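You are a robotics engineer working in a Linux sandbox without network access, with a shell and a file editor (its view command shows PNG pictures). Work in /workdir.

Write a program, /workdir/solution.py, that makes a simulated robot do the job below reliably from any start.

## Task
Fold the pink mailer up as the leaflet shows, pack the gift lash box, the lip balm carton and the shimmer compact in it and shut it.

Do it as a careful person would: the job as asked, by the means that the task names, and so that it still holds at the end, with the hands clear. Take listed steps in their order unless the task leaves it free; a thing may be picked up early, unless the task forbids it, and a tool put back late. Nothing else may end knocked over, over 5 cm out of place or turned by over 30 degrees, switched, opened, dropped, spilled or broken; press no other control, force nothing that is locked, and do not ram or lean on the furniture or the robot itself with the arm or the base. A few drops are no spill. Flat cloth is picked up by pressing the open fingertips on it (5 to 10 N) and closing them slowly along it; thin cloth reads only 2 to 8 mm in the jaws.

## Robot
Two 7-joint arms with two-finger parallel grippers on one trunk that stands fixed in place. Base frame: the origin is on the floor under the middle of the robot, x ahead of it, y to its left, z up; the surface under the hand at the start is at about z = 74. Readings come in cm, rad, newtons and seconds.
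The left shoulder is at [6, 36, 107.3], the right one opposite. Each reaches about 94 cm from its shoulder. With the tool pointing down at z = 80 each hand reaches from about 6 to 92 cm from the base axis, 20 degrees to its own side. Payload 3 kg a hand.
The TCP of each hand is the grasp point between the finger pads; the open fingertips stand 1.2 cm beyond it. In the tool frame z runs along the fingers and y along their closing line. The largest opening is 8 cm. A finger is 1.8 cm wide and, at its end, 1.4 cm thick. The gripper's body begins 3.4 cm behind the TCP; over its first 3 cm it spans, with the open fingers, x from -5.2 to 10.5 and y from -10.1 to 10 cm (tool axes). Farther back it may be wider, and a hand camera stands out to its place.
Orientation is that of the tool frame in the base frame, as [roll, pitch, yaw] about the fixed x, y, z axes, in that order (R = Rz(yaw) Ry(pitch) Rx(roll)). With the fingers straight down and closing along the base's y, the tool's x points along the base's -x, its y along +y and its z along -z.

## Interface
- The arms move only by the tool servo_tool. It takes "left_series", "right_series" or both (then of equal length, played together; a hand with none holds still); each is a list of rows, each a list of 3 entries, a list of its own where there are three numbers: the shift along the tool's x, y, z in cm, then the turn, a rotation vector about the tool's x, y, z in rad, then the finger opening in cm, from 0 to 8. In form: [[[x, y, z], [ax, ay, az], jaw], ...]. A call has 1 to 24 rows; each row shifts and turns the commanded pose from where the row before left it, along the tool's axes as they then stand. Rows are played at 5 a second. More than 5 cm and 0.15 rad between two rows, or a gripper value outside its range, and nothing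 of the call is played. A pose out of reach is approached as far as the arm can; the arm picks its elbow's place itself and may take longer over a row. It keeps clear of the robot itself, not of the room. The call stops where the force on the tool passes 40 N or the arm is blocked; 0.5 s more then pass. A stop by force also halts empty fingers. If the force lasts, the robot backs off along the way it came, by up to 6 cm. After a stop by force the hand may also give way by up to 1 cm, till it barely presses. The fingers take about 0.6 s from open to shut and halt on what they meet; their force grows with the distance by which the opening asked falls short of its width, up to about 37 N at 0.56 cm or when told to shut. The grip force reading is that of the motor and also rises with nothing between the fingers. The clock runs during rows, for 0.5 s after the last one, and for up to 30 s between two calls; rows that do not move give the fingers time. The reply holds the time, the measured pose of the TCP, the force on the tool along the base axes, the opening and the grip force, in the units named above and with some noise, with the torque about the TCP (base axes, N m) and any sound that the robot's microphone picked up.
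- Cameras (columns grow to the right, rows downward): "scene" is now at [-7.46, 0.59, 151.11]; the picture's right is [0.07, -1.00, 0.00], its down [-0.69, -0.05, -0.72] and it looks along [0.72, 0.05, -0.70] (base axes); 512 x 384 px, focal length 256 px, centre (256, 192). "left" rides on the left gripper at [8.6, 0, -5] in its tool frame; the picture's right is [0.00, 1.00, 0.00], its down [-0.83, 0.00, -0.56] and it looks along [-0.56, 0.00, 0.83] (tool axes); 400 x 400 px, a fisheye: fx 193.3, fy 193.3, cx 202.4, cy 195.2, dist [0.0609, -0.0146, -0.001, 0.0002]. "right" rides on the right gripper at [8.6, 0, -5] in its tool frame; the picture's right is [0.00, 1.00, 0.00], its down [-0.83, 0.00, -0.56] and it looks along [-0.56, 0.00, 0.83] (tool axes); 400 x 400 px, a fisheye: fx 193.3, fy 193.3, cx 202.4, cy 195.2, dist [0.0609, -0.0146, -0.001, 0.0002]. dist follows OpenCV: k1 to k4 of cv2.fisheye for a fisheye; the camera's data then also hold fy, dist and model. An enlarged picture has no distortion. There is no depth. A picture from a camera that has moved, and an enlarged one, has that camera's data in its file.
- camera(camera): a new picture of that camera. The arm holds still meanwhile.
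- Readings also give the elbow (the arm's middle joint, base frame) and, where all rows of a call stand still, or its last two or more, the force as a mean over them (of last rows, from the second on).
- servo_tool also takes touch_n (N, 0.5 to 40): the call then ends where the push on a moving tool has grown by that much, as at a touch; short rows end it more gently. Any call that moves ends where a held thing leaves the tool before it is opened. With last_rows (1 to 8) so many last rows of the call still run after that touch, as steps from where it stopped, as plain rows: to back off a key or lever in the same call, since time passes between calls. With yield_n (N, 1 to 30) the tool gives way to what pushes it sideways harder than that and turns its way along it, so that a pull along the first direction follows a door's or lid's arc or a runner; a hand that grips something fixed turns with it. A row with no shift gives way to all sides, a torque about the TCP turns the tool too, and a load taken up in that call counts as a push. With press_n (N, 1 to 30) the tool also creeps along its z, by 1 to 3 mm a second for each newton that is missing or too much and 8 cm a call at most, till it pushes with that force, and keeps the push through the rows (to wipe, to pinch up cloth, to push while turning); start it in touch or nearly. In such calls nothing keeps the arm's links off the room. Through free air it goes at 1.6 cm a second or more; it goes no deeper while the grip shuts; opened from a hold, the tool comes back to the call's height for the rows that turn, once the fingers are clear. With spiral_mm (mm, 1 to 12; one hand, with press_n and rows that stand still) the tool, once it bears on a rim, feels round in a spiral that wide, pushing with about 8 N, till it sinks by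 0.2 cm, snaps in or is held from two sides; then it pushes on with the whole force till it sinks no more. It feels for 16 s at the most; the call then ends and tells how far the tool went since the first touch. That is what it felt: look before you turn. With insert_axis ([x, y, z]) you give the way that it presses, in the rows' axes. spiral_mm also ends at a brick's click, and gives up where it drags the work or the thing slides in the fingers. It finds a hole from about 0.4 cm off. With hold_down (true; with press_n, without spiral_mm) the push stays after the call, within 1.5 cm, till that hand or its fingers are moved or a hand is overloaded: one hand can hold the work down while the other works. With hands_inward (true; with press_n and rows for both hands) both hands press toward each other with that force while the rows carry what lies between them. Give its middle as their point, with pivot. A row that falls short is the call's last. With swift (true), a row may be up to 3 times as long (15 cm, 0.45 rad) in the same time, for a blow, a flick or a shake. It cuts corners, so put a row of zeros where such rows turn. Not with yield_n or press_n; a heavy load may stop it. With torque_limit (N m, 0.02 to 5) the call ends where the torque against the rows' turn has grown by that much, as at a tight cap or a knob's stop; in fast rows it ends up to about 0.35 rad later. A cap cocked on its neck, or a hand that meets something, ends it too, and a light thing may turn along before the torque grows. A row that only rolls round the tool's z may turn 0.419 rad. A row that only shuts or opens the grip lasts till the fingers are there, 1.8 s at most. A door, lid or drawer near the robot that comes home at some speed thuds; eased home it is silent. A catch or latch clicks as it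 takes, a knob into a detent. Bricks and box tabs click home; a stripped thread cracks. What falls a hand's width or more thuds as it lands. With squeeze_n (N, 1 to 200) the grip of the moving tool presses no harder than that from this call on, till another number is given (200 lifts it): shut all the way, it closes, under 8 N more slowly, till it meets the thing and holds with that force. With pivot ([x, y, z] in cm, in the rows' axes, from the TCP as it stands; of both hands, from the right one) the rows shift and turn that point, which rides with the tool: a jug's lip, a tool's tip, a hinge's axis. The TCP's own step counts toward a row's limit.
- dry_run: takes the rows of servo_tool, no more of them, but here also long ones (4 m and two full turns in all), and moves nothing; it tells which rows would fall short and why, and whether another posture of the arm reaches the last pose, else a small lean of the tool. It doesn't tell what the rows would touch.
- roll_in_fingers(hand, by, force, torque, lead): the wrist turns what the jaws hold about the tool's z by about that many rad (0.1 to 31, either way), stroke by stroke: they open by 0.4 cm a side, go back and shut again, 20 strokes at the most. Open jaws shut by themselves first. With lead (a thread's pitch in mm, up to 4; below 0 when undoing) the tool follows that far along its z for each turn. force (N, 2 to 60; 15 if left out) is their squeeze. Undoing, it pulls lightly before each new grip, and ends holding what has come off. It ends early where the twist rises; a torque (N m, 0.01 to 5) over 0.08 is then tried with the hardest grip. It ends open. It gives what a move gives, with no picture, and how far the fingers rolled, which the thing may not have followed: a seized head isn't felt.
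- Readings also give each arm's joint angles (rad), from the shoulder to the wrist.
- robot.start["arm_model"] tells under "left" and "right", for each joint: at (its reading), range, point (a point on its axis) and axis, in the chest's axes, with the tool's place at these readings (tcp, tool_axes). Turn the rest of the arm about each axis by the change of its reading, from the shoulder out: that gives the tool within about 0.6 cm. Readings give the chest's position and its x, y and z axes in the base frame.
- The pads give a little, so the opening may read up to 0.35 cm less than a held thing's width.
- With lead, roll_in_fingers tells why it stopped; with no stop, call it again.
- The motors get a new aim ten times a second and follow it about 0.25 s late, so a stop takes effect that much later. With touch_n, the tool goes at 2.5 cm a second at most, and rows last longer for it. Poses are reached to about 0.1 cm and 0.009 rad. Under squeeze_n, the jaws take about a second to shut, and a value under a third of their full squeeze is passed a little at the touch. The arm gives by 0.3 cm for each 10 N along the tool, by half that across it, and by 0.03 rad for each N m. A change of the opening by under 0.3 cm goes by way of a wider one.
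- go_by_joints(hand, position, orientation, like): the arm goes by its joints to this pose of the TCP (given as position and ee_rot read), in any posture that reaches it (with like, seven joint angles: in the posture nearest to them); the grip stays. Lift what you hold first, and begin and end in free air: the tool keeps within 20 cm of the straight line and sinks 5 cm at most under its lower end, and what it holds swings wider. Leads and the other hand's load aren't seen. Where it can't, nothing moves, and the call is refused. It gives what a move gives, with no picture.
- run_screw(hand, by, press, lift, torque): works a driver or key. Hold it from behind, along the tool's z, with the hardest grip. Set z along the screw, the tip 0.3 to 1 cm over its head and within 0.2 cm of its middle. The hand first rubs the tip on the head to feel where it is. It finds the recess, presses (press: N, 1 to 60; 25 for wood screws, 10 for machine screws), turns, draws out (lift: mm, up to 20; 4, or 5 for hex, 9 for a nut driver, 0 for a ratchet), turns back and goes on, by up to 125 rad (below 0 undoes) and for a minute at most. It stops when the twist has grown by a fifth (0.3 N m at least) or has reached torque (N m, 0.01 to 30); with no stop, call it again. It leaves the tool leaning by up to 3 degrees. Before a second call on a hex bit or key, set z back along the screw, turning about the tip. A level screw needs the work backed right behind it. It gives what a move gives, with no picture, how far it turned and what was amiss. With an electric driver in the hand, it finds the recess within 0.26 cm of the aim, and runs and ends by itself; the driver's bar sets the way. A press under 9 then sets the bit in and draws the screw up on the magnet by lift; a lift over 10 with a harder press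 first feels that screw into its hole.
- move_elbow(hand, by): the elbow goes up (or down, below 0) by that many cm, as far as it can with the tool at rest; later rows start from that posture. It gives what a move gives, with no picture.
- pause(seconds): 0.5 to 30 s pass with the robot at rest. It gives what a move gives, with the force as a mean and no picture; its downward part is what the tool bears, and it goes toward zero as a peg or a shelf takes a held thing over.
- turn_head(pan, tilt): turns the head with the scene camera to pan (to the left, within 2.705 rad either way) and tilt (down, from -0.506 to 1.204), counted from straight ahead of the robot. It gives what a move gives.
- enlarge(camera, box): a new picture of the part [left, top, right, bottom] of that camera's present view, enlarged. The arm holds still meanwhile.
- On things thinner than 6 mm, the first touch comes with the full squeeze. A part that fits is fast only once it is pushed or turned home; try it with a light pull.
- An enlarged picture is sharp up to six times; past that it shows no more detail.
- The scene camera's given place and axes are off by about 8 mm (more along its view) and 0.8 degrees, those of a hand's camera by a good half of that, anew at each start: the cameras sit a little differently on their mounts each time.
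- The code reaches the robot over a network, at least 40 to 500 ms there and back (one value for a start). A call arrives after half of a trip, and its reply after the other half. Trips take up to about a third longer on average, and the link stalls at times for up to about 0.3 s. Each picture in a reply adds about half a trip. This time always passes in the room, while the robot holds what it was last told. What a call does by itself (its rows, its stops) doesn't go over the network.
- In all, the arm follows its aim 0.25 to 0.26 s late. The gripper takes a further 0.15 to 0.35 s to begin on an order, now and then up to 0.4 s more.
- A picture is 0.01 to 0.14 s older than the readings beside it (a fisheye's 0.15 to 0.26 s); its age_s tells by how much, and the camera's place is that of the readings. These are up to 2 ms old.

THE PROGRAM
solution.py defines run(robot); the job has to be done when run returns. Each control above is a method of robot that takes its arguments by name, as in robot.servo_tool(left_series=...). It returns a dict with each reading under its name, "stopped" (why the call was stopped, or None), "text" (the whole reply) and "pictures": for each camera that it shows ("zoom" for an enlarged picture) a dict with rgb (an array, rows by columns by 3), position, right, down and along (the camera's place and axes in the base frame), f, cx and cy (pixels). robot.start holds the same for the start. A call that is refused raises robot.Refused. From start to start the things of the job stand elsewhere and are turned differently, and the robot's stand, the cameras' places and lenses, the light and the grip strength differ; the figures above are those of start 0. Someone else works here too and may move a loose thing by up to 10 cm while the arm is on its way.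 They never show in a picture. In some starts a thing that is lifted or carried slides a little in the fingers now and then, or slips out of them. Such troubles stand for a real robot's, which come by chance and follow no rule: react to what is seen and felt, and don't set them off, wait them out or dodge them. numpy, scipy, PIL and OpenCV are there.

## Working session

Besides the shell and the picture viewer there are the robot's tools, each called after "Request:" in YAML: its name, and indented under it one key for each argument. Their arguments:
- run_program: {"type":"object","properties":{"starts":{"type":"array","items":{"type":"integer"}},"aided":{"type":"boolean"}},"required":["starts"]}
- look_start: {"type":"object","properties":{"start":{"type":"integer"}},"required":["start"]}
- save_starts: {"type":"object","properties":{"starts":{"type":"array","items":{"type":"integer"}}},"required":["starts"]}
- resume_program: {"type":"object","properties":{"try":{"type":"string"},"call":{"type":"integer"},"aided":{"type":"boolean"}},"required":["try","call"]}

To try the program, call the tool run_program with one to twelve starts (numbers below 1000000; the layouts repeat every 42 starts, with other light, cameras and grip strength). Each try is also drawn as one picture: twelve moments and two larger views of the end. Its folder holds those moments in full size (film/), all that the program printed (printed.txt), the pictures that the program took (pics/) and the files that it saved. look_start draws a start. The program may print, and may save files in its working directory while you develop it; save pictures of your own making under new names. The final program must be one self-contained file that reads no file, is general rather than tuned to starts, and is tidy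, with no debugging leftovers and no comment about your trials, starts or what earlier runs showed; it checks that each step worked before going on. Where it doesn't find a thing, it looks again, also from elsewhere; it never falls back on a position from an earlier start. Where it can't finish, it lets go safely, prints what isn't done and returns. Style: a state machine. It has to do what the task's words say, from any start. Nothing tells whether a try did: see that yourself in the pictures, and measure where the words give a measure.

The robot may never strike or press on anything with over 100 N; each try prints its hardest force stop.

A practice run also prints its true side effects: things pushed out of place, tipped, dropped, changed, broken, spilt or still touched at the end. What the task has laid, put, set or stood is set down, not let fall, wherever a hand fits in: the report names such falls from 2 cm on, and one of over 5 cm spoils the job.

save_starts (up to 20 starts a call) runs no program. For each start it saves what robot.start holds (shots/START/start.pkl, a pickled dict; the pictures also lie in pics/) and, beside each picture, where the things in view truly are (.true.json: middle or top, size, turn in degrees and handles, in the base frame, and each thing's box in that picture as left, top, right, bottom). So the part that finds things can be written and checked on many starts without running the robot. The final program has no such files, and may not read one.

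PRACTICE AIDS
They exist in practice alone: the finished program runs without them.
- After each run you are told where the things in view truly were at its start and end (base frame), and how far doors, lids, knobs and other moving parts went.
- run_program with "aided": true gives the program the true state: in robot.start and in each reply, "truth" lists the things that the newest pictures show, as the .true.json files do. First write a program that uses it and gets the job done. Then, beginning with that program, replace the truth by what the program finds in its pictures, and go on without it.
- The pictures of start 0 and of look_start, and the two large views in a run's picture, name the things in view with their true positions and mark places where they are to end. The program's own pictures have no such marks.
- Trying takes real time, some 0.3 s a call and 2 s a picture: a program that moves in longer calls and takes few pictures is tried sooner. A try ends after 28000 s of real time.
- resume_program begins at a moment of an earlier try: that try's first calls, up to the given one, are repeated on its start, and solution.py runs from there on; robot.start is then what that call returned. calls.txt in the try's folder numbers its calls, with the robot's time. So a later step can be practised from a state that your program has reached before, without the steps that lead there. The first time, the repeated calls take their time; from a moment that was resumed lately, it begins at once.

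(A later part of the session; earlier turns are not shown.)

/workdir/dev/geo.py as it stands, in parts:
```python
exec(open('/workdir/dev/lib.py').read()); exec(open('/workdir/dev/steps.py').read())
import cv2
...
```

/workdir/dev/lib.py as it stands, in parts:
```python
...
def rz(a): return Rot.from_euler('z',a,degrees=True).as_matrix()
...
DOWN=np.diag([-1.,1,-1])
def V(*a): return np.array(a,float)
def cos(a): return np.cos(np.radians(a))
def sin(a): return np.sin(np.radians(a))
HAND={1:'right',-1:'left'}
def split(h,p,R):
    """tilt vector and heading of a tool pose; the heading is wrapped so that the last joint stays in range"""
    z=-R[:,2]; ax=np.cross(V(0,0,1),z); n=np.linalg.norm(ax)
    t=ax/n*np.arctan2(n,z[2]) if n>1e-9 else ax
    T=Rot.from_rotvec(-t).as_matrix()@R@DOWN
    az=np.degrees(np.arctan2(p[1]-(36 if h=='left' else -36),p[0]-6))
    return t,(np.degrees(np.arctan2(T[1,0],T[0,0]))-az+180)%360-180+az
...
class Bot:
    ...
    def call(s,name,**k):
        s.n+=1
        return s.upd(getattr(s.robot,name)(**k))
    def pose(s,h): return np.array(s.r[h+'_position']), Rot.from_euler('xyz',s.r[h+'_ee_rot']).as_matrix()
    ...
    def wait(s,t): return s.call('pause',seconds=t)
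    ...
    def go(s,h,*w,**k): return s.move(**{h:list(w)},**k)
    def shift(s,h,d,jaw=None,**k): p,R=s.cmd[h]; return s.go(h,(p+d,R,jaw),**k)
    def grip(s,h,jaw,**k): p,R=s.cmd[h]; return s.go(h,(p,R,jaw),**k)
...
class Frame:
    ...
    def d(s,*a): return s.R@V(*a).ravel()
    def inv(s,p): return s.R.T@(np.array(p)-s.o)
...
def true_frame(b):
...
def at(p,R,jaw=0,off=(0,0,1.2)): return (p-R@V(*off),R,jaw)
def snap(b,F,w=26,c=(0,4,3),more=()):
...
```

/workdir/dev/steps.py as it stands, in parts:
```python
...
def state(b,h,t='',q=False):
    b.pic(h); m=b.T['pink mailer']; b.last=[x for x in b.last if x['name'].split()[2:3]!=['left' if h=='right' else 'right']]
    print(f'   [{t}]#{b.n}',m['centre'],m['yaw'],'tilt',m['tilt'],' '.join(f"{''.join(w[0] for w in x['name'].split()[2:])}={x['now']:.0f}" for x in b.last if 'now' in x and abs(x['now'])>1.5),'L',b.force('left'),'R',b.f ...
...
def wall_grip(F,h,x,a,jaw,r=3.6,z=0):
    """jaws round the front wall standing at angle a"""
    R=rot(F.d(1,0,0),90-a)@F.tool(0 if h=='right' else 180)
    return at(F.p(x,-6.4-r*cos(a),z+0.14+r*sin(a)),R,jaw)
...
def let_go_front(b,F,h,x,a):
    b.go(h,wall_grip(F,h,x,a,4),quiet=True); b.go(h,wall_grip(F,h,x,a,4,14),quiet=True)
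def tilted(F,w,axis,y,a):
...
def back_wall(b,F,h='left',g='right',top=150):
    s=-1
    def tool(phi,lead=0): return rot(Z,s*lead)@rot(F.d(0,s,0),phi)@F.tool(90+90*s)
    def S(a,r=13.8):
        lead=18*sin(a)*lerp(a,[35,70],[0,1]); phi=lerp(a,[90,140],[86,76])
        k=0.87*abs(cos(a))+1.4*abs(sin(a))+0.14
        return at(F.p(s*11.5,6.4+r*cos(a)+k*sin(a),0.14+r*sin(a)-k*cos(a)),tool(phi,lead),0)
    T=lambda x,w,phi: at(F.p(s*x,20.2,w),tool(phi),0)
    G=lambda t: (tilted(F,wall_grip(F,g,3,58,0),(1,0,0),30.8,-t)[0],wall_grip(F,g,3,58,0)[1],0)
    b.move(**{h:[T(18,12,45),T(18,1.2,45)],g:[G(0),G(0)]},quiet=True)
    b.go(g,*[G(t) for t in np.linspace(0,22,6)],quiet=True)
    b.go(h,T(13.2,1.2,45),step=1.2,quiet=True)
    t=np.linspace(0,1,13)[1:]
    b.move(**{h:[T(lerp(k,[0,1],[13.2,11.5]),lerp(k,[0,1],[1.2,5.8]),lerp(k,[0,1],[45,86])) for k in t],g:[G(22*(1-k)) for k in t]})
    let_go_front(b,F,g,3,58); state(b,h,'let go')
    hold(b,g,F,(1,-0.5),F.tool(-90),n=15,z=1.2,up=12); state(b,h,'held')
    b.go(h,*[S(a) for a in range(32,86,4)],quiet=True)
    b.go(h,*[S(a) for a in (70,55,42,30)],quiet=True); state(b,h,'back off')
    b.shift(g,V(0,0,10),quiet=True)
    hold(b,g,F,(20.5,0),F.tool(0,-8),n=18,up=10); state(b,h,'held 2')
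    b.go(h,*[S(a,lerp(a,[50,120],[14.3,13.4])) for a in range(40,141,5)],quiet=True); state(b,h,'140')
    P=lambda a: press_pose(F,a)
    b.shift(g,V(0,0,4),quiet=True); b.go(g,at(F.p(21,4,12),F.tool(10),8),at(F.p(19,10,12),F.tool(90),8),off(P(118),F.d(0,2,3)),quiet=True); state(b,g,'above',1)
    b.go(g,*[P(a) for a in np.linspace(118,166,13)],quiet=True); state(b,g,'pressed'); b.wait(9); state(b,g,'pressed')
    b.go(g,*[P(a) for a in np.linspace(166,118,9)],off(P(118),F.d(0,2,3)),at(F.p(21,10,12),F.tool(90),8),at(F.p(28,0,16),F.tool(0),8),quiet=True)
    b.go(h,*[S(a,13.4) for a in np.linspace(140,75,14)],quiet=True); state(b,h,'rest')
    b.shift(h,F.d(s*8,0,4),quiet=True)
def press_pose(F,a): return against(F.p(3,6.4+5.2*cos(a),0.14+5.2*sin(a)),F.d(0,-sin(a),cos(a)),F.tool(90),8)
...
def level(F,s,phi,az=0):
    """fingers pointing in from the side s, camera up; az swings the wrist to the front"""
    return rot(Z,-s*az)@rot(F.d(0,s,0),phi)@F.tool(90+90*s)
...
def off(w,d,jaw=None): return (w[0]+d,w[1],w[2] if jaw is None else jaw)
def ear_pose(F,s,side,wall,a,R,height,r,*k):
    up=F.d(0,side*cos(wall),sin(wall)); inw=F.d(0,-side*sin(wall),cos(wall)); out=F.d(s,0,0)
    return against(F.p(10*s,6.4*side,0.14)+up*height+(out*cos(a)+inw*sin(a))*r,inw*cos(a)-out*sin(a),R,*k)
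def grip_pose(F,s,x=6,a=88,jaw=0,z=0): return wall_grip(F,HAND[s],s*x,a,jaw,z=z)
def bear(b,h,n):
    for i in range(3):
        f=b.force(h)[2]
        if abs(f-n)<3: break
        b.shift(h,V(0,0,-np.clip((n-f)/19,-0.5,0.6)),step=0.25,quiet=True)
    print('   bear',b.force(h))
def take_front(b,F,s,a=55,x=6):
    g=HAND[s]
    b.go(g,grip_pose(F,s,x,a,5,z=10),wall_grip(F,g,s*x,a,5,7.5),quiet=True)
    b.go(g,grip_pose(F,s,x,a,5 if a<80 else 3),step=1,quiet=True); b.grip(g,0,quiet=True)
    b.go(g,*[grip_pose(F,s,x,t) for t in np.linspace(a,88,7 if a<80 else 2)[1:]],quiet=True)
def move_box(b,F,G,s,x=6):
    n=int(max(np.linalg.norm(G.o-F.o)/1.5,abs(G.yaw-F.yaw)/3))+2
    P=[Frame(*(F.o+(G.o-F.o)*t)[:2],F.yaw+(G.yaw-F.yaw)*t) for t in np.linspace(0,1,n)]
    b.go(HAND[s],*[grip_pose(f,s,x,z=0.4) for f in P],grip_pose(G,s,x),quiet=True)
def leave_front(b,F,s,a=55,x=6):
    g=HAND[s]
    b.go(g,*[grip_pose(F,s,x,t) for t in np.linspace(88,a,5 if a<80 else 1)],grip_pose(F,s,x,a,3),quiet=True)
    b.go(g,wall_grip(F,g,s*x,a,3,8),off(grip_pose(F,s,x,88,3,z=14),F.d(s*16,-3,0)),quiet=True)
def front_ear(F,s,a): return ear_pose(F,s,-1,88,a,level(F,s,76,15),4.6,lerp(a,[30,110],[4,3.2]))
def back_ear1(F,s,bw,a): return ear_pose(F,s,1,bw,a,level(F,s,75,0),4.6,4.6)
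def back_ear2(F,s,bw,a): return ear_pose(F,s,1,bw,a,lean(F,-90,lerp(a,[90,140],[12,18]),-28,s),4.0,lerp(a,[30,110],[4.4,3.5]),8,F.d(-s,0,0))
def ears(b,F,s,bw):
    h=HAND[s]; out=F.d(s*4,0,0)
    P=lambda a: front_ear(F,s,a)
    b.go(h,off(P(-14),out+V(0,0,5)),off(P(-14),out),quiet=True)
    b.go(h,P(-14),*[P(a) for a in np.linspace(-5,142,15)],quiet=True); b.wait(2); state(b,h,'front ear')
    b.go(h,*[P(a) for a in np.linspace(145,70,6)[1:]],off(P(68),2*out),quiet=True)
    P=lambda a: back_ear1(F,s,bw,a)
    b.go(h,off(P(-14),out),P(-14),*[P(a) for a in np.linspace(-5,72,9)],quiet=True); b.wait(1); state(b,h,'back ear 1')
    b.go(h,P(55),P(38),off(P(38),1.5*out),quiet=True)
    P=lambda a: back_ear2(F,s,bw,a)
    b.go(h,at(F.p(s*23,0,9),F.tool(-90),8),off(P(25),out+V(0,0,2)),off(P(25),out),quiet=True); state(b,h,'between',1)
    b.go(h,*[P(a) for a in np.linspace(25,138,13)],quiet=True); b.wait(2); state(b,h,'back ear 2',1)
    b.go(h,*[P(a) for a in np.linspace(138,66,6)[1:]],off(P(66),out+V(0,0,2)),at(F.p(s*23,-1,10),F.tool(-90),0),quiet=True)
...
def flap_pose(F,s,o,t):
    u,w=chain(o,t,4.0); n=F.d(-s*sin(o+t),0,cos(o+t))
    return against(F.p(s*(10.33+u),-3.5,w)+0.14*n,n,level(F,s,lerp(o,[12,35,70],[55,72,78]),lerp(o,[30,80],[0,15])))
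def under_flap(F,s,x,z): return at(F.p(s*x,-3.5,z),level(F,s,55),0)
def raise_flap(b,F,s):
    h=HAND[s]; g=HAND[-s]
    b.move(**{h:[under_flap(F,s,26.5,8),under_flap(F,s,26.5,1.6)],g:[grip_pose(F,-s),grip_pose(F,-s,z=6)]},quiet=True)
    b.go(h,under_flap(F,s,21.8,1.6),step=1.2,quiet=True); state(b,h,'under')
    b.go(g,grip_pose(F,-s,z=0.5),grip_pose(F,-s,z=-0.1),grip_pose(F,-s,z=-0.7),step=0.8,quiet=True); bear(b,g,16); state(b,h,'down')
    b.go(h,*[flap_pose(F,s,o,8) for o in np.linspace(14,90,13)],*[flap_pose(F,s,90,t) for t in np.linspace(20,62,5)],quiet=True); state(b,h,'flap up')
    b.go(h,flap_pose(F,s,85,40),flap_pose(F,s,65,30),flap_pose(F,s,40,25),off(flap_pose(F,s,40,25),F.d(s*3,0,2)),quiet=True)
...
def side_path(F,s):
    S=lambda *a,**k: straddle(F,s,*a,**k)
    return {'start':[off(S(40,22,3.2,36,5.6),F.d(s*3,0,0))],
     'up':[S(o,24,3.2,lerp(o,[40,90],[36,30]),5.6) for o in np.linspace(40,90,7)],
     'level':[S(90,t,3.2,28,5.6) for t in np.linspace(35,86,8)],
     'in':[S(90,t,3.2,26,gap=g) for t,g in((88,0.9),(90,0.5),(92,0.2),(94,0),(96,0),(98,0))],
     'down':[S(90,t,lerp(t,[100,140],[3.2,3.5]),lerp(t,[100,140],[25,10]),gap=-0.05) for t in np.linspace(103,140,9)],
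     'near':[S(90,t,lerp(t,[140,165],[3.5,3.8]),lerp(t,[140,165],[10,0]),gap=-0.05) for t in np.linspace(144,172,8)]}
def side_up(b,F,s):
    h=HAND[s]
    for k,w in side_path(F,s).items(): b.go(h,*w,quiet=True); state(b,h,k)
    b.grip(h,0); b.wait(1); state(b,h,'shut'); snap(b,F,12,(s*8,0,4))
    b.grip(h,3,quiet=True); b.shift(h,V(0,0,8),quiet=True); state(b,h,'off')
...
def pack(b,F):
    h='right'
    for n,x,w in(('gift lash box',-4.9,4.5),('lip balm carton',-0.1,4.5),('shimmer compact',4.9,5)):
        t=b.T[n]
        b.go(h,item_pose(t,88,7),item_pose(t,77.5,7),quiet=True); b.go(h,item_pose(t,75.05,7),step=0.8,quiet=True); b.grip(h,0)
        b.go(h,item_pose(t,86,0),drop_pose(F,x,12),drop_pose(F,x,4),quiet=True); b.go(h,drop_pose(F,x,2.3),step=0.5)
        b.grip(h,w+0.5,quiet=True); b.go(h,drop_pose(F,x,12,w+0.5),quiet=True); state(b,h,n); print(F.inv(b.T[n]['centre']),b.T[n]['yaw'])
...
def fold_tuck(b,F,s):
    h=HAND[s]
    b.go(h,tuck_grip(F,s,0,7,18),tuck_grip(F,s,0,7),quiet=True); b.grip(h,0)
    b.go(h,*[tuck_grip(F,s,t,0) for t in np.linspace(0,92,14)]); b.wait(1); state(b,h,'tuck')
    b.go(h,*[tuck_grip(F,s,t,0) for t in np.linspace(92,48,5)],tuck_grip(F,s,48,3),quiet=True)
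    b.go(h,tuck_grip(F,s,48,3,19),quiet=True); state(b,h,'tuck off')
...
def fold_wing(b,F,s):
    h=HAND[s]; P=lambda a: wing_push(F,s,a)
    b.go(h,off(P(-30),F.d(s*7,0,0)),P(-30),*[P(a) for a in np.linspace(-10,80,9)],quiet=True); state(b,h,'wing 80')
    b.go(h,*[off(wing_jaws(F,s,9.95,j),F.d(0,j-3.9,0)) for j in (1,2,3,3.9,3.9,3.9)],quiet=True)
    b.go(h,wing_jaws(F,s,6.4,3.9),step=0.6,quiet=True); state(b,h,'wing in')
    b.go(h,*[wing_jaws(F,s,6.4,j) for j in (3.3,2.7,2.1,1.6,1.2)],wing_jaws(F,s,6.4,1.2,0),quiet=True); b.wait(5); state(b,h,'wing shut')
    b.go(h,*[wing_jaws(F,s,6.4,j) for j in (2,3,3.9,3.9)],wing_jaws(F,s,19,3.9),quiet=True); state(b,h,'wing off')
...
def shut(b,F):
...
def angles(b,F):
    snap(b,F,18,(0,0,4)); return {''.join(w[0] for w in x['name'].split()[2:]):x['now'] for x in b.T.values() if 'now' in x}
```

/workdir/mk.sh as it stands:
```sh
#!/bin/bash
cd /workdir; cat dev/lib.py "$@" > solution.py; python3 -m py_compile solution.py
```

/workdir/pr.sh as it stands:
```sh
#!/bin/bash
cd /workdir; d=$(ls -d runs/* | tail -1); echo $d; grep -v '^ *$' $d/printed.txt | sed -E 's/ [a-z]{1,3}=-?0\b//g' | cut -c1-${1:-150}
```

```bash
cd /workdir; ./pr.sh 190
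```

```text
runs/036_start1
#5 t=77.9 l e [-0.04 -0.1   0.01] 0.2d F [-0.4, 1.3, -1.6] w 0.02 
#5 t=77.9 r e [ 0.17 -0.2   0.06] 0.2d F [-1.3, -0.2, 3.2] w 0.24 
   [let go]#8 [48.3, 23.9, 76.2] -89.0 tilt 11 llw=3 fw=51 bw=2 L [-0.8 -0.2 -0.3] R [ 0.1  0.7 -1.1] 
#11 t=90.4 r e [ 0.43  0.01 -0.64] 0.7d F [3.6, 1.6, 11.9] w 8.0 
   [held]#12 [48.5, 23.7, 74.4] -91.0 tilt 3 llw=12 fw=51 bw=21 l=6 L [-0.8  1.2 -3.4] R [ 3.6  1.6 11.9] 
   [back off]#15 [48.4, 23.7, 74.1] -90.0 tilt 0 fw=51 bw=35 L [ 0.5  0.5 -0.9] R [ 2.5  0.4 14.6] 
   off right [-0.2  -0.14 -0.4 ] [0.764, 0.798, 0.251, 1.496, -0.237, 0.878, 1.093]
#19 t=107.3 r e [0.29 0.22 0.03] 0.3d F [0.3, 0.3, 18.6] w 8.01 
   [held 2]#20 [48.2, 23.5, 74.2] -90.0 tilt 0 bw=34 L [-0.2 -0.4 -1.3] R [ 0.3  0.3 18.6] 
   [140]#22 [47.9, 23.6, 74.2] -89.0 tilt 0 llw=6 l=8 L [ 0.  -0.5  3.2] R [ 0.2 -0.1 19.2] 
   off right [-0.34 -0.25 -0.18] [0.4, 1.044, 0.696, 1.297, -0.693, 1.051, -1.944]
   [above]#25 [48.3, 24.0, 74.2] -85.0 tilt 0 bw=135 l=7 fw=50 L [-0.3 -0.5  0.9] R [-0.3  0.4  0.1] [ 0.4  1.   0.7  1.3 -0.7  1.1 -1.9]
   [pressed]#27 [47.4, 24.0, 74.1] -86.0 tilt 0 bw=148 l=10 rbe=-23 fw=50 L [-0.5  0.  -0.6] R [ 9.9 -5.7 31.9] 
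   [pressed]#29 [47.4, 24.0, 74.1] -86.0 tilt 0 bw=161 l=4 rbe=-75 fw=48 L [-0.1 -1.1 -0.3] R [-0.7 -3.9 11.2] 
   [rest]#33 [47.2, 24.1, 74.1] -84.0 tilt 0 lbe=-42 l=2 bw=99 L [-0.4  0.4 -0.1] R [-0.5  0.6  0.7] 
   snap#37 [47.2, 24.1, 74.1] -84.0 tilt 0 llw=2 lbe=-42 rbe=-42
Frame(47.21,24.09,-84.00) 37
   [front ear]#45 [47.5, 24.1, 74.3] -84.0 tilt 1 lfe=143 fw=86 lbe=-42 bw=94 L [-0.2  1.3  0.1] R [-0.5 -1.8  0.9] 
   [back ear 1]#49 [47.5, 24.1, 74.3] -84.0 tilt 1 fw=86 lbe=-42 lfe=81 bw=94 L [-0.8 -0.4 -0.1] R [ 0.5 -0.3  0.7] 
   [between]#53 [47.5, 24.1, 74.3] -84.0 tilt 1 fw=86 lbe=-42 bw=94 L [-0.2 -0.1  0.3] R [ 1.  -0.9  0.8] [-1.4  0.9  1.1  2.6  0.8 -0.5 -1.3]
   [back ear 2]#56 [47.5, 24.1, 74.3] -84.0 tilt 1 lbe=-42 fw=86 lfe=81 bw=94 L [ 0.3 -0.6 -0.4] R [-0.4  0.3  0.3] [-1.   0.7  0.8  2.8  0.  -0.6 -0.4]
   snap#60 [47.3, 24.2, 74.1] -84.0 tilt 0 llw=1 lfe=81 lbe=-42
Frame(47.30,24.17,-83.87) 60
   [front ear]#69 [47.4, 24.2, 74.2] -84.0 tilt 0 rfe=139 fw=87 rbe=-41 bw=92 L [-0.6 -0.4  1.2] R [ 1.1 -1.5  1. ] 
   off right [-3.44 -7.73  0.09] [-0.75, 1.723, 0.993, 2.288, -0.726, -0.215, 1.841]
#71 t=238.3 r e [-3.44 -7.73  0.09] 13.1d F [0.3, -0.4, 0.4] w 0.0 
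he arm can: row 1 (row 1: joint 2, 7 at its end (1 is at the shoulder); short by 0.7 cm and 0.017 rad)
right joints allow a turn about the tool's z of: [0.175, -6.283]
chest position: [-0.0, 0.01, 107.31]
chest axes: [[1.0, 0.0, 0.0], [0.0, 1.0, 0.0], [0.0, 0.0, 1.0]]
head pan, tilt: [-0.014, 0.831]
ABORT
```

```bash
cd /workdir
cat > dev/kin.py <<'E'
import pickle
AM=pickle.load(open('/workdir/shots/1/start.pkl','rb'))['arm_model']
CH=V(0,0,107.3)
def rodr(k,a):
    K=np.array([[0,-k[2],k[1]],[k[2],0,-k[0]],[-k[1],k[0],0]]); return np.eye(3)+np.sin(a)*K+(1-np.cos(a))*K@K
class Arm:
    def __init__(s,h):
        m=AM[h]; s.at=np.array(m['at']); s.lim=np.array(m['range']); s.P=np.array(m['point'])+CH; A=np.array(m['axis']); s.A=A/np.linalg.norm(A,axis=1)[:,None]
        s.tcp=np.array(m['tcp'])+CH; s.R=np.array(m['tool_axes']).T
    def fk(s,q):
        R=np.eye(3); t=np.zeros(3); P=[];A=[]
        for i in range(7):
            P.append(R@s.P[i]+t); A.append(R@s.A[i]); Q=rodr(s.A[i],q[i]-s.at[i]); t=R@(s.P[i]-Q@s.P[i])+t; R=R@Q
        p=R@s.tcp+t; P=np.array(P);A=np.array(A)
        return p,R@s.R,np.r_[np.cross(A,p-P).T/100,A.T],P
    def ik(s,q,p,R,bias=None,k=0,it=12,lam=0.02):
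        q=np.array(q,float)
        for i in range(it):
            a,Q,J,_=s.fk(q); e=np.r_[(p-a)/100,Rot.from_matrix(R@Q.T).as_rotvec()]
            Ji=J.T@np.linalg.inv(J@J.T+lam**2*np.eye(6)); d=Ji@e
            if bias is not None and i<it-4: d+=(np.eye(7)-Ji@J)@(k*(bias-q))
            q=np.clip(q+d*min(1,0.4/(np.abs(d).max()+1e-9)),*s.lim.T)
        return q,np.linalg.norm(e[:3])*100+np.linalg.norm(e[3:])*20
ARM={h:Arm(h) for h in AM}
def dense(h,W,step=3,astep=0.11):
    out=[]
    for (p0,R0,_),(p,R,_) in zip(W,W[1:]):
        (t0,y0),(t1,y1)=split(h,p0,R0),split(h,p,R)
        m=max(1,int(np.ceil(np.linalg.norm(p-p0)/step)),int(np.ceil(np.hypot(np.linalg.norm(t1-t0),np.radians(y1-y0))/astep)))
        out+=[(p0+(p-p0)*k/m,Rot.from_rotvec(t0+(t1-t0)*k/m).as_matrix()@rz(y0+(y1-y0)*k/m)@DOWN) for k in range(1,m+1)]
    return out
def follow(h,q,W,**k):
    A=ARM[h]; p,R,_,_=A.fk(q); worst=0
    for p,R in dense(h,[(p,R,0)]+list(W)): q,e=A.ik(q,p,R,**k); worst=max(worst,e)
    return q,worst
E
cat > /tmp/g.py <<'E'
exec(open('/workdir/dev/geo.py').read()); exec(open('/workdir/dev/kin.py').read())
F=Frame(47,24,-90); q=[0.764,0.798,0.251,1.496,-0.237,0.878,1.093]
print(ARM['right'].fk(q)[0], F.p(20.5,0,11.2))
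W=[at(F.p(20.5,0,0.3),F.tool(0,-8),8),at(F.p(20.5,0,4),F.tool(0,-8),8),at(F.p(21,4,12),F.tool(10),8),at(F.p(19,10,12),F.tool(90),8),off(press_pose(F,118),F.d(0,2,3))]
print('true',[0.4,1.044,0.696,1.297,-0.693,1.051,-1.944])
mid=ARM['right'].lim.mean(1)
print(follow('right',q,W))
for k in (0.005,0.02,0.1): print(k,follow('right',q,W,bias=mid,k=k),follow('right',q,W,bias=ARM['right'].at,k=k))
F=Frame(47.21,24.09,-84); q=[-1.4,0.9,1.1,2.6,0.8,-0.5,-1.3]; W=[back_ear2(F,-1,89,a) for a in np.linspace(25,138,13)]
print('true',[-1.,0.7,0.8,2.8,0.,-0.6,-0.4]); print(follow('left',q,W))
for k in (0.005,0.02,0.1): print(k,follow('left',q,W,bias=mid,k=k))
E
python3 /tmp/g.py
```

```text
[46.69 22.65 84.55] [47.   3.5 85.2]
true [0.4, 1.044, 0.696, 1.297, -0.693, 1.051, -1.944]
(array([ 0.36,  1.09,  0.78,  1.27, -0.78,  1.09, -1.92]), np.float64(1.3307041400758381e-13))
0.005 (array([ 0.5 ,  0.99,  0.53,  1.29, -0.53,  1.  , -2.02]), np.float64(3.5542721639179006e-08)) (array([ 0.45,  1.02,  0.62,  1.29, -0.61,  1.03, -1.98]), np.float64(6.644546669237505e-08))
0.02 (array([ 0.56,  0.96,  0.44,  1.3 , -0.43,  0.98, -2.06]), np.float64(1.3448012587377335e-07)) (array([ 0.5 ,  0.99,  0.54,  1.29, -0.53,  1.  , -2.02]), np.float64(2.5906976052053285e-07))
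0.1 (array([ 0.58,  0.95,  0.41,  1.3 , -0.4 ,  0.97, -2.07]), np.float64(6.691551306579047e-07)) (array([ 0.52,  0.98,  0.5 ,  1.29, -0.5 ,  0.99, -2.03]), np.float64(1.3176883762862799e-06))
true [-1.0, 0.7, 0.8, 2.8, 0.0, -0.6, -0.4]
(array([-1.14,  0.83,  0.95,  2.76,  0.33, -0.58, -0.71]), np.float64(2.2374651395030036))
0.005 (array([-1.08,  0.77,  0.87,  2.77,  0.2 , -0.57, -0.56]), np.float64(1.5025330703065558))
0.02 (array([-0.85,  0.64,  0.59,  2.77, -0.19, -0.57, -0.15]), np.float64(0.09486377892652958))
0.1 (array([-0.76,  0.61,  0.48,  2.76, -0.3 , -0.58, -0.02]), np.float64(0.6537530284346298))
```

```bash
cd /workdir && python3 - <<'E'
s=open('/workdir/dev/steps.py').read()
s=s.replace("def back_ear1(F,s,bw,a): return ear_pose(F,s,1,bw,a,level(F,s,75,0),4.6,4.6)","""def back_ear1(F,s,bw,a):
    R=level(F,s,75,0)
    if a>=0: return ear_pose(F,s,1,bw,a,R,4.4,4.6)
    return off(ear_pose(F,s,1,bw,0,R,4.4,4.6),F.d(s*(cos(a)-1),-sin(a),0)*5.9)""")
open('/workdir/dev/steps.py','w').write(s)
E
cat > dev/post.py <<'E'
exec(open('/workdir/dev/geo.py').read()); exec(open('/workdir/dev/kin.py').read())
MID=ARM['right'].lim.mean(1)
def emu(h,q,W):
    A=ARM[h]; p,R,_,_=A.fk(q); worst=0; marg=(9,0); low=99; jump=0
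    for p,R in dense(h,[(p,R,0)]+list(W),4,0.15):
        q0=q; q,e=A.ik(q,p,R,bias=MID,k=0.012,it=6); worst=max(worst,e); jump=max(jump,np.abs(q-q0).max())
        m=np.minimum(q-A.lim[:,0],A.lim[:,1]-q); marg=min(marg,(m.min(),m.argmin()+1)); P=A.fk(q)[3]; low=min(low,P[4][2],P[6][2])
    return q,worst,marg,jump,low
def parked(h,sw,xy=None):
    s=1 if h=='right' else -1; p=V(*(xy or (52,-s*36)),98); A=ARM[h]
    q,_=A.ik(V(0,0,0,2.2,0,0.9,0),p,DOWN,it=30)
    S=V(6,-s*36,107.3)
    for i in range(200):
        _,_,J,P=A.fk(q); ax=P[4]-S; ax/=np.linalg.norm(ax); up=Z-ax*ax[2]; up/=np.linalg.norm(up); e=P[3]-S
        a=np.degrees(np.arctan2(e@np.cross(ax,up)*s,e@up))
        if abs(a-sw)<1.5: break
        n=np.linalg.svd(J)[2][-1]; q1,_=A.ik(q+0.02*n,p,DOWN,it=3); e=A.fk(q1)[3][3]-S; a1=np.degrees(np.arctan2(e@np.cross(ax,up)*s,e@up))
        q,_=A.ik(q+0.05*n*np.sign((a1-a)*(sw-a)+1e-12),p,DOWN,it=3)
    return q
def phases(F,s):
    vert=at(F.p(s*23,-1,10),F.tool(-90),0); P={}
    P['ears1']=[off(front_ear(F,s,-14),F.d(s*4,0,5))]+[front_ear(F,s,a) for a in(-14,60,142,60)]+[back_ear1(F,s,90,a) for a in(0,-55,0,72,30)]+[vert]
    P['ears2']=[vert]+[back_ear2(F,s,90,a) for a in(25,80,138,60)]+[vert]
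    P['flap']=[under_flap(F,s,26.5,8),under_flap(F,s,21.8,1.6)]+[flap_pose(F,s,*a) for a in((14,8),(50,8),(90,8),(90,62),(40,25))]+[w[-1] for w in side_path(F,s).values()]+[vert]
    P['hold']=[grip_pose(F,s,6,55,z=10),grip_pose(F,s,6,55),grip_pose(F,s),grip_pose(F,s,z=6),grip_pose(F,s,6,55),vert]
    return P
if __name__=='__main__':
    for s in(1,-1):
        h=HAND[s]; Q={sw:parked(h,sw) for sw in(-30,0,25,50)}
        for k,v in Q.items(): print(h,k,v,ARM[h].fk(v)[3][3])
        for ph in('ears1','ears2','flap','hold'):
            for xc,yc in((45,16),(54,16),(45,32),(52,32)):
                W=phases(Frame(xc,yc,-90),s)[ph]; o=''
                for sw,q in Q.items():
                    _,e,m,j,low=emu(h,q,W); o+=f' | {"BAD" if e>0.3 else "   "} m{m[0]:.2f}j{m[1]} d{j:.2f}'
                print(h[0],ph,xc,yc,o)
E
time python3 dev/post.py
```

```text
right -30 [-1.33 -0.49  1.31  2.44  0.61  0.93 -0.45] [ 10.57 -21.36 136.13]
right 0 [-0.   -0.13  0.    2.48 -0.    0.79  0.  ] [ 10.01 -36.   139.71]
right 25 [ 1.27 -0.42 -1.26  2.45 -0.52  0.89  0.39] [ 10.41 -48.47 137.16]
right 50 [ 1.47 -0.85 -1.38  2.41 -0.93  1.16  0.67] [ 11.79 -59.32 129.42]
r ears1 45 16  |     m0.28j4 d0.23 |     m0.28j4 d0.24 | BAD m0.00j1 d0.20 | BAD m0.00j1 d0.19
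r ears1 54 16  |     m0.43j4 d0.19 |     m0.41j4 d0.20 | BAD m0.00j1 d0.19 | BAD m0.00j1 d0.17
r ears1 45 32  |     m0.23j5 d0.28 |     m0.16j5 d0.25 | BAD m0.00j1 d0.42 | BAD m0.00j1 d0.42
r ears1 52 32  |     m0.01j5 d0.24 |     m0.30j5 d0.23 | BAD m0.00j1 d0.26 | BAD m0.00j1 d0.26
r ears2 45 16  |     m0.50j3 d0.42 |     m0.12j6 d0.39 |     m0.02j6 d0.53 | BAD m0.00j1 d0.35
r ears2 54 16  |     m0.45j3 d0.35 |     m0.27j6 d0.21 | BAD m0.00j1 d0.36 |     m0.02j1 d0.31
r ears2 45 32  |     m0.54j3 d0.18 |     m0.37j7 d0.29 |     m0.49j6 d0.19 | BAD m0.00j1 d0.26
r ears2 52 32  |     m0.51j2 d0.17 |     m0.55j6 d0.20 |     m0.57j4 d0.29 | BAD m0.00j1 d0.25
r flap 45 16  |     m0.37j4 d0.29 |     m0.39j4 d0.33 | BAD m0.00j1 d0.38 | BAD m0.00j1 d0.38
r flap 54 16  |     m0.30j5 d0.15 |     m0.52j4 d0.24 | BAD m0.00j1 d0.25 | BAD m0.00j1 d0.24
r flap 45 32  | BAD m0.00j5 d0.17 |     m0.21j5 d0.22 | BAD m0.00j1 d0.80 | BAD m0.00j1 d0.83
r flap 52 32  |     m0.08j5 d0.17 |     m0.38j5 d0.18 | BAD m0.00j1 d0.26 | BAD m0.00j1 d0.23
r hold 45 16  |     m0.30j3 d0.17 |     m0.30j4 d0.26 |     m0.34j4 d0.33 | BAD m0.00j1 d0.36
r hold 54 16  |     m0.26j3 d0.19 |     m0.40j4 d0.28 |     m0.43j4 d0.34 | BAD m0.00j1 d0.21
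r hold 45 32  |     m0.40j3 d0.14 |     m0.39j4 d0.17 |     m0.41j4 d0.20 | BAD m0.00j1 d0.25
r hold 52 32  |     m0.38j3 d0.16 |     m0.45j4 d0.19 |     m0.47j4 d0.19 | BAD m0.00j1 d0.20
left -30 [-1.33 -0.5   1.31  2.44  0.61  0.93 -0.45] [ 10.58  21.35 136.13]
left 0 [ 0.   -0.13  0.    2.48 -0.    0.79  0.  ] [ 10.01  36.   139.71]
left 25 [ 1.27 -0.42 -1.26  2.45 -0.52  0.89  0.39] [ 10.41  48.48 137.16]
left 50 [ 1.47 -0.85 -1.38  2.41 -0.93  1.16  0.67] [ 11.79  59.32 129.41]
l ears1 45 16  |     m0.24j4 d0.24 |     m0.24j4 d0.27 |     m0.14j4 d0.20 |     m0.14j4 d0.14
l ears1 54 16  |     m0.41j4 d0.18 |     m0.42j4 d0.19 |     m0.32j4 d0.16 |     m0.29j2 d0.17
l ears1 45 32  |     m0.38j4 d0.18 |     m0.36j4 d0.19 |     m0.30j4 d0.15 |     m0.33j4 d0.15
l ears1 52 32  |     m0.46j4 d0.17 |     m0.45j4 d0.17 |     m0.39j2 d0.18 |     m0.31j2 d0.18
l ears2 45 16  |     m0.28j4 d0.59 | BAD m0.00j6 d0.71 | BAD m0.00j3 d0.54 |     m0.35j4 d0.32
l ears2 54 16  |     m0.34j3 d0.38 |     m0.11j6 d0.40 | BAD m0.00j3 d0.66 |     m0.52j2 d0.30
l ears2 45 32  |     m0.01j1 d0.41 |     m0.37j4 d0.57 |     m0.00j3 d0.29 |     m0.47j4 d0.23
l ears2 52 32  |     m0.06j1 d0.30 |     m0.19j6 d0.49 |     m0.01j3 d0.32 |     m0.51j2 d0.21
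l flap 45 16  |     m0.25j4 d0.32 |     m0.25j4 d0.28 | BAD m0.00j1 d0.36 | BAD m0.00j1 d0.31
l flap 54 16  |     m0.21j1 d0.26 |     m0.54j4 d0.23 |     m0.09j1 d0.21 |     m0.25j1 d0.18
l flap 45 32  |     m0.30j4 d0.23 |     m0.31j4 d0.16 |     m0.35j4 d0.21 |     m0.37j4 d0.17
l flap 52 32  | BAD m0.00j1 d0.37 |     m0.52j4 d0.16 |     m0.50j3 d0.15 |     m0.49j2 d0.16
l hold 45 16  | BAD m0.00j4 d1.42 | BAD m0.00j3 d1.32 | BAD m0.00j6 d0.32 |     m0.03j4 d0.69
l hold 54 16  | BAD m0.00j1 d0.65 |     m0.19j4 d0.72 | BAD m0.00j6 d0.37 |     m0.28j4 d0.34
l hold 45 32  | BAD m0.00j4 d0.73 | BAD m0.00j4 d0.55 | BAD m0.00j4 d0.63 | BAD m0.00j4 d0.51
l hold 52 32  | BAD m0.00j7 d1.01 | BAD m0.00j4 d0.33 |     m0.11j5 d0.83 |     m0.16j4 d0.40
real	0m41.865s
user	0m41.009s
sys	0m0.276s
```

```bash
cd /workdir
python3 - <<'E'
import pickle
AM=pickle.load(open('/workdir/shots/1/start.pkl','rb'))['arm_model']
k=open('/workdir/dev/kin.py').read()
k=k.replace("import pickle\nAM=pickle.load(open('/workdir/shots/1/start.pkl','rb'))['arm_model']","AM="+repr(AM))
k+='''def swivel(h,p,R,sw):
    s=1 if h=='right' else -1; A=ARM[h]; S=V(6,-s*36,107.3); az=s*np.arctan2(p[1]-S[1],p[0]-6)
    q,_=A.ik(V(az,0.2,0,2.0,0,0.9,az),p,R,it=30)
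    def ang(q):
        P=A.fk(q)[3]; ax=P[4]-S; ax/=np.linalg.norm(ax); up=Z-ax*ax[2]; up/=np.linalg.norm(up); e=P[3]-S
        return np.degrees(np.arctan2(e@np.cross(ax,up)*s,e@up))
    for i in range(120):
        a=ang(q)
        if abs(a-sw)<1.5: break
        n=np.linalg.svd(A.fk(q)[2])[2][-1]
        q,_=A.ik(q+0.05*n*np.sign((ang(q+0.01*n)-a)*(sw-a)+1e-12),p,R,it=3)
    return q
def park(b,F,s,sw=0,jaw=0):
    h=HAND[s]; w=at(F.p(s*27,-3,16),F.tool(-90),jaw); b.go(h,w,step=4.5,astep=0.14,quiet=True)
    q=swivel(h,w[0],w[1],sw); q0=np.array(b.r[h+'_joint angles'])
    if np.abs(q-q0).max()>0.3:
        t=b.r['time_s']; b.call('go_by_joints',hand=h,position=[float(x) for x in w[0]],orientation=[float(x) for x in Rot.from_matrix(w[1]).as_euler('xyz')],like=[float(x) for x in q])
        print('   park',h,q0,q,np.array(b.r[h+'_joint angles']),f"{b.r['time_s']-t:.1f}s",b.pose(h)[0]-w[0]); b.cmd[h]=w[:2]
'''
open('/workdir/dev/kin.py','w').write(k)
s=open('/workdir/dev/steps.py').read()
s=s.replace("b.go(h,wall_grip(F,h,x,a,4),quiet=True); b.go(h,wall_grip(F,h,x,a,4,14),quiet=True)","b.go(h,wall_grip(F,h,x,a,6),quiet=True); b.go(h,wall_grip(F,h,x,a,6,14),quiet=True)")
s=s.replace("""state(b,g,'above',1)
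    b.go(g,*[P(a) for a in np.linspace(118,166,13)],quiet=True); state(b,g,'pressed'); b.wait(9); state(b,g,'pressed')
    b.go(g,*[P(a) for a in np.linspace(166,118,9)]""","""state(b,g,'above',1); F1=true_frame(b); P=lambda a: press_pose(F1,a)
    b.go(g,*[P(a) for a in np.linspace(118,146,8)],quiet=True); state(b,g,'146')
    b.go(g,*[P(a) for a in np.linspace(146.5,158,20)],quiet=True); state(b,g,'pressed'); b.wait(6); state(b,g,'pressed')
    b.go(g,*[P(a) for a in np.linspace(158,118,8)]""")
s=s.replace("for a in np.linspace(140,75,14)],quiet=True); state(b,h,'rest')\n    b.shift(h,F.d(s*8,0,4),quiet=True)","for a in np.linspace(140,75,14)],quiet=True); state(b,h,'rest')\n    b.shift(h,F.d(s*10,0,4),quiet=True)")
s=s.replace("b.go(h,off(P(-14),out),P(-14),*[P(a) for a in np.linspace(-5,72,9)],quiet=True)","b.go(h,off(P(-14),out),off(P(-60),1.6*out),P(-60),*[P(a) for a in np.linspace(-48,72,13)],quiet=True)")
s+='''def hand_over(b,F,s,x=6,x_old=6):
    """the hand of side s takes the upright front wall and the other lets go"""
    g=HAND[s]; h=HAND[-s]
    b.go(g,grip_pose(F,s,x+6,88,4,z=9),grip_pose(F,s,x,88,4,z=5),quiet=True); b.go(g,grip_pose(F,s,x,88,4),step=1,quiet=True); b.grip(g,0,quiet=True)
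    b.go(h,grip_pose(F,-s,x_old,88,3),quiet=True); b.go(h,grip_pose(F,-s,x_old,88,3,z=5),grip_pose(F,-s,x_old+6,88,3,z=9),quiet=True)
'''
open('/workdir/dev/steps.py','w').write(s)
E
cat > dev/e12.py <<'E'
def see(b,F,*a): snap(b,F,*a); F=true_frame(b); print(F,'call',b.n); return F
def run_(robot):
    b=Bot(robot); G=Frame(47,24,-90)
    back_wall(b,G); park(b,G,-1,50); park(b,G,1); F=see(b,G)
    take_front(b,F,1); G=Frame(52,22,-90); move_box(b,F,G,1); F=see(b,G)
    ears(b,F,-1,90); park(b,F,-1); hand_over(b,F,-1); park(b,F,1); F=see(b,F)
    ears(b,F,1,88); park(b,F,1); F=see(b,F,16)
    raise_flap(b,F,1); snap(b,F,16,(8,0,4)); print(b.n); side_up(b,F,1); park(b,F,1)
    if angles(b,F)['row']<80: return
    G=Frame(52,14,-90); move_box(b,F,G,-1); hand_over(b,G,1); park(b,G,-1); F=see(b,G)
    raise_flap(b,F,-1); side_up(b,F,-1); park(b,F,-1); leave_front(b,F,1,88)
    if angles(b,F)['low']<80: return
    park(b,F,1); F=see(b,F,40,(20,0,0))
    pack(b,F); park(b,F,1); F=see(b,F)
    take_front(b,F,-1,88); bear(b,'left',12); fold_tuck(b,F,1); fold_wing(b,F,1); park(b,F,1)
    hand_over(b,F,1,5); park(b,F,-1); bear(b,'right',12); fold_wing(b,F,-1); leave_front(b,F,1,88,5); park(b,F,-1); park(b,F,1); F=see(b,F)
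    shut(b,F); park(b,F,1); snap(b,F,16)
E
sed -i 's/^def follow.*/def follow(h,q,W,**k):/' dev/kin.py; ./mk.sh dev/steps.py dev/kin.py dev/e12.py
```

```text
(no output)
```

Request:
resume_program:
  try: "031_start1"
  call: 23
  aided: true

```text
start 1: the program ran to its end; ended at 318 s after 110 calls; force stops 0; side effects: pr box front is still touched; pr box right side is still touched; pr box right inner is still touched; picture: runs/037_start1/film.png
truly, at the start (base frame, cm): pink mailer middle [55.9, 10.0, 74.1], turned -86.0 degrees; gift lash box middle [69.8, -24.9, 75.4], turned -7.0 degrees; pink mailer inside top [56.3, 10.0, 74.3], turned -86.0 degrees; lip balm carton middle [61.1, -23.9, 75.4], turned -7.0 degrees; shimmer compact middle [52.4, -22.8, 75.4], turned -97.0 degrees; pink mailer left back ear middle [64.3, 23.5, 74.1], turned to 0.0 degrees (shut 90.0, open 0.0); pink mailer left lid wing middle [74.1, 23.0, 74.1], turned to 0.0 degrees (shut 90.0, open 0.0); pink mailer left outer wall middle [54.9, 23.4, 74.1], turned to 0.0 degrees (shut 90.0, open 0.0); pink mailer left wall top middle [54.6, 26.9, 74.1], turned to 0.0 degrees (shut 90.0, open 0.0); pink mailer left inner wall middle [54.4, 30.3, 74.1], turned to 0.0 degrees (shut 90.0, open 0.0); pink mailer back wall middle [65.5, 10.7, 74.1], turned to -0.0 degrees (shut 90.0, open 0.0); pink mailer lid middle [74.8, 11.5, 74.1], turned to 0.0 degrees (shut 90.0, open 0.0); gift board middle [61.1, -23.9, 74.3], turned -97.0 degrees; pink mailer left front ear middle [45.6, 22.1, 74.1], turned to -0.0 degrees (shut 90.0, open 0.0); pink mailer tuck flap middle [83.8, 12.2, 74.1], turned to -0.0 degrees (shut 90.0, open 0.0); pink mailer front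 wall middle [46.5, 9.2, 74.1], turned to 0.0 degrees (shut 90.0, open 0.0)
truly, at the end (base frame, cm): pink mailer middle [52.3, 22.1, 74.2], turned -90.0 degrees; gift lash box middle [69.8, -24.9, 75.4], turned -7.0 degrees; pink mailer inside top [52.7, 22.1, 74.3], turned -90.0 degrees; pink mailer right inner wall middle [52.4, 14.2, 78.8], turned to 96.8 degrees (shut 90.0, open 0.0); pink mailer right wall top middle [52.4, 11.8, 80.7], turned to 39.1 degrees (shut 90.0, open 0.0); pink mailer right outer wall middle [52.4, 11.7, 77.3], turned to 88.6 degrees (shut 90.0, open 0.0); pink mailer right front ear middle [48.7, 12.0, 77.4], turned to 89.4 degrees (shut 90.0, open 0.0); pink mailer left front ear middle [48.5, 32.6, 77.3], turned to 78.9 degrees (shut 90.0, open 0.0); pink mailer right back ear middle [56.6, 12.0, 77.7], turned to 89.2 degrees (shut 90.0, open 0.0); pink mailer front wall middle [45.8, 22.0, 77.3], turned to 86.8 degrees (shut 90.0, open 0.0); pink mailer left outer wall middle [52.3, 35.6, 74.2], turned to 0.2 degrees (shut 90.0, open 0.0); pink mailer left back ear middle [56.7, 33.0, 77.7], turned to 70.3 degrees (shut 90.0, open 0.0); pink mailer back wall middle [59.4, 22.1, 77.2], turned to 77.8 degrees (shut 90.0, open 0.0); pink mailer right lid wing middle [61.5, 10.5, 86.5], turned to 0.0 degrees (shut 90.0, open 0.0); pink mailer left wall top middle [52.3, 39.0, 74.2], turned to 1.1 degrees (shut 90.0, open 0.0); pink mailer lid middle [61.4, 22.1, 86.4], turned to -0.3 degrees (shut 90.0, open 0.0)
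truly, parts that move: pink mailer left back ear turns from 90 (shut) to 0 (open) degrees: 0 at the start, -28 to 125.5 on the way, 70.3 at the end; pink mailer left lid wing turns from 90 (shut) to 0 (open) degrees: 0 at the start, 0 to 11.7 on the way, 1.3 at the end; pink mailer left outer wall turns from 90 (shut) to 0 (open) degrees: 0 at the start, -10.2 to 0.8 on the way, 0.2 at the end; pink mailer left wall top turns from 90 (shut) to 0 (open) degrees: 0 at the start, 0 to 7.7 on the way, 1.1 at the end; pink mailer left inner wall turns from 90 (shut) to 0 (open) degrees: 0 at the start, 0 to 0.7 on the way, 0.6 at the end; pink mailer back wall turns from 90 (shut) to 0 (open) degrees: -0 at the start, -0 to 148.1 on the way, 77.8 at the end; pink mailer lid turns from 90 (shut) to 0 (open) degrees: 0 at the start, -0.6 to 8.1 on the way, -0.3 at the end; pink mailer left front ear turns from 90 (shut) to 0 (open) degrees: -0 at the start, -0 to 139.7 on the way, 78.9 at the end
```

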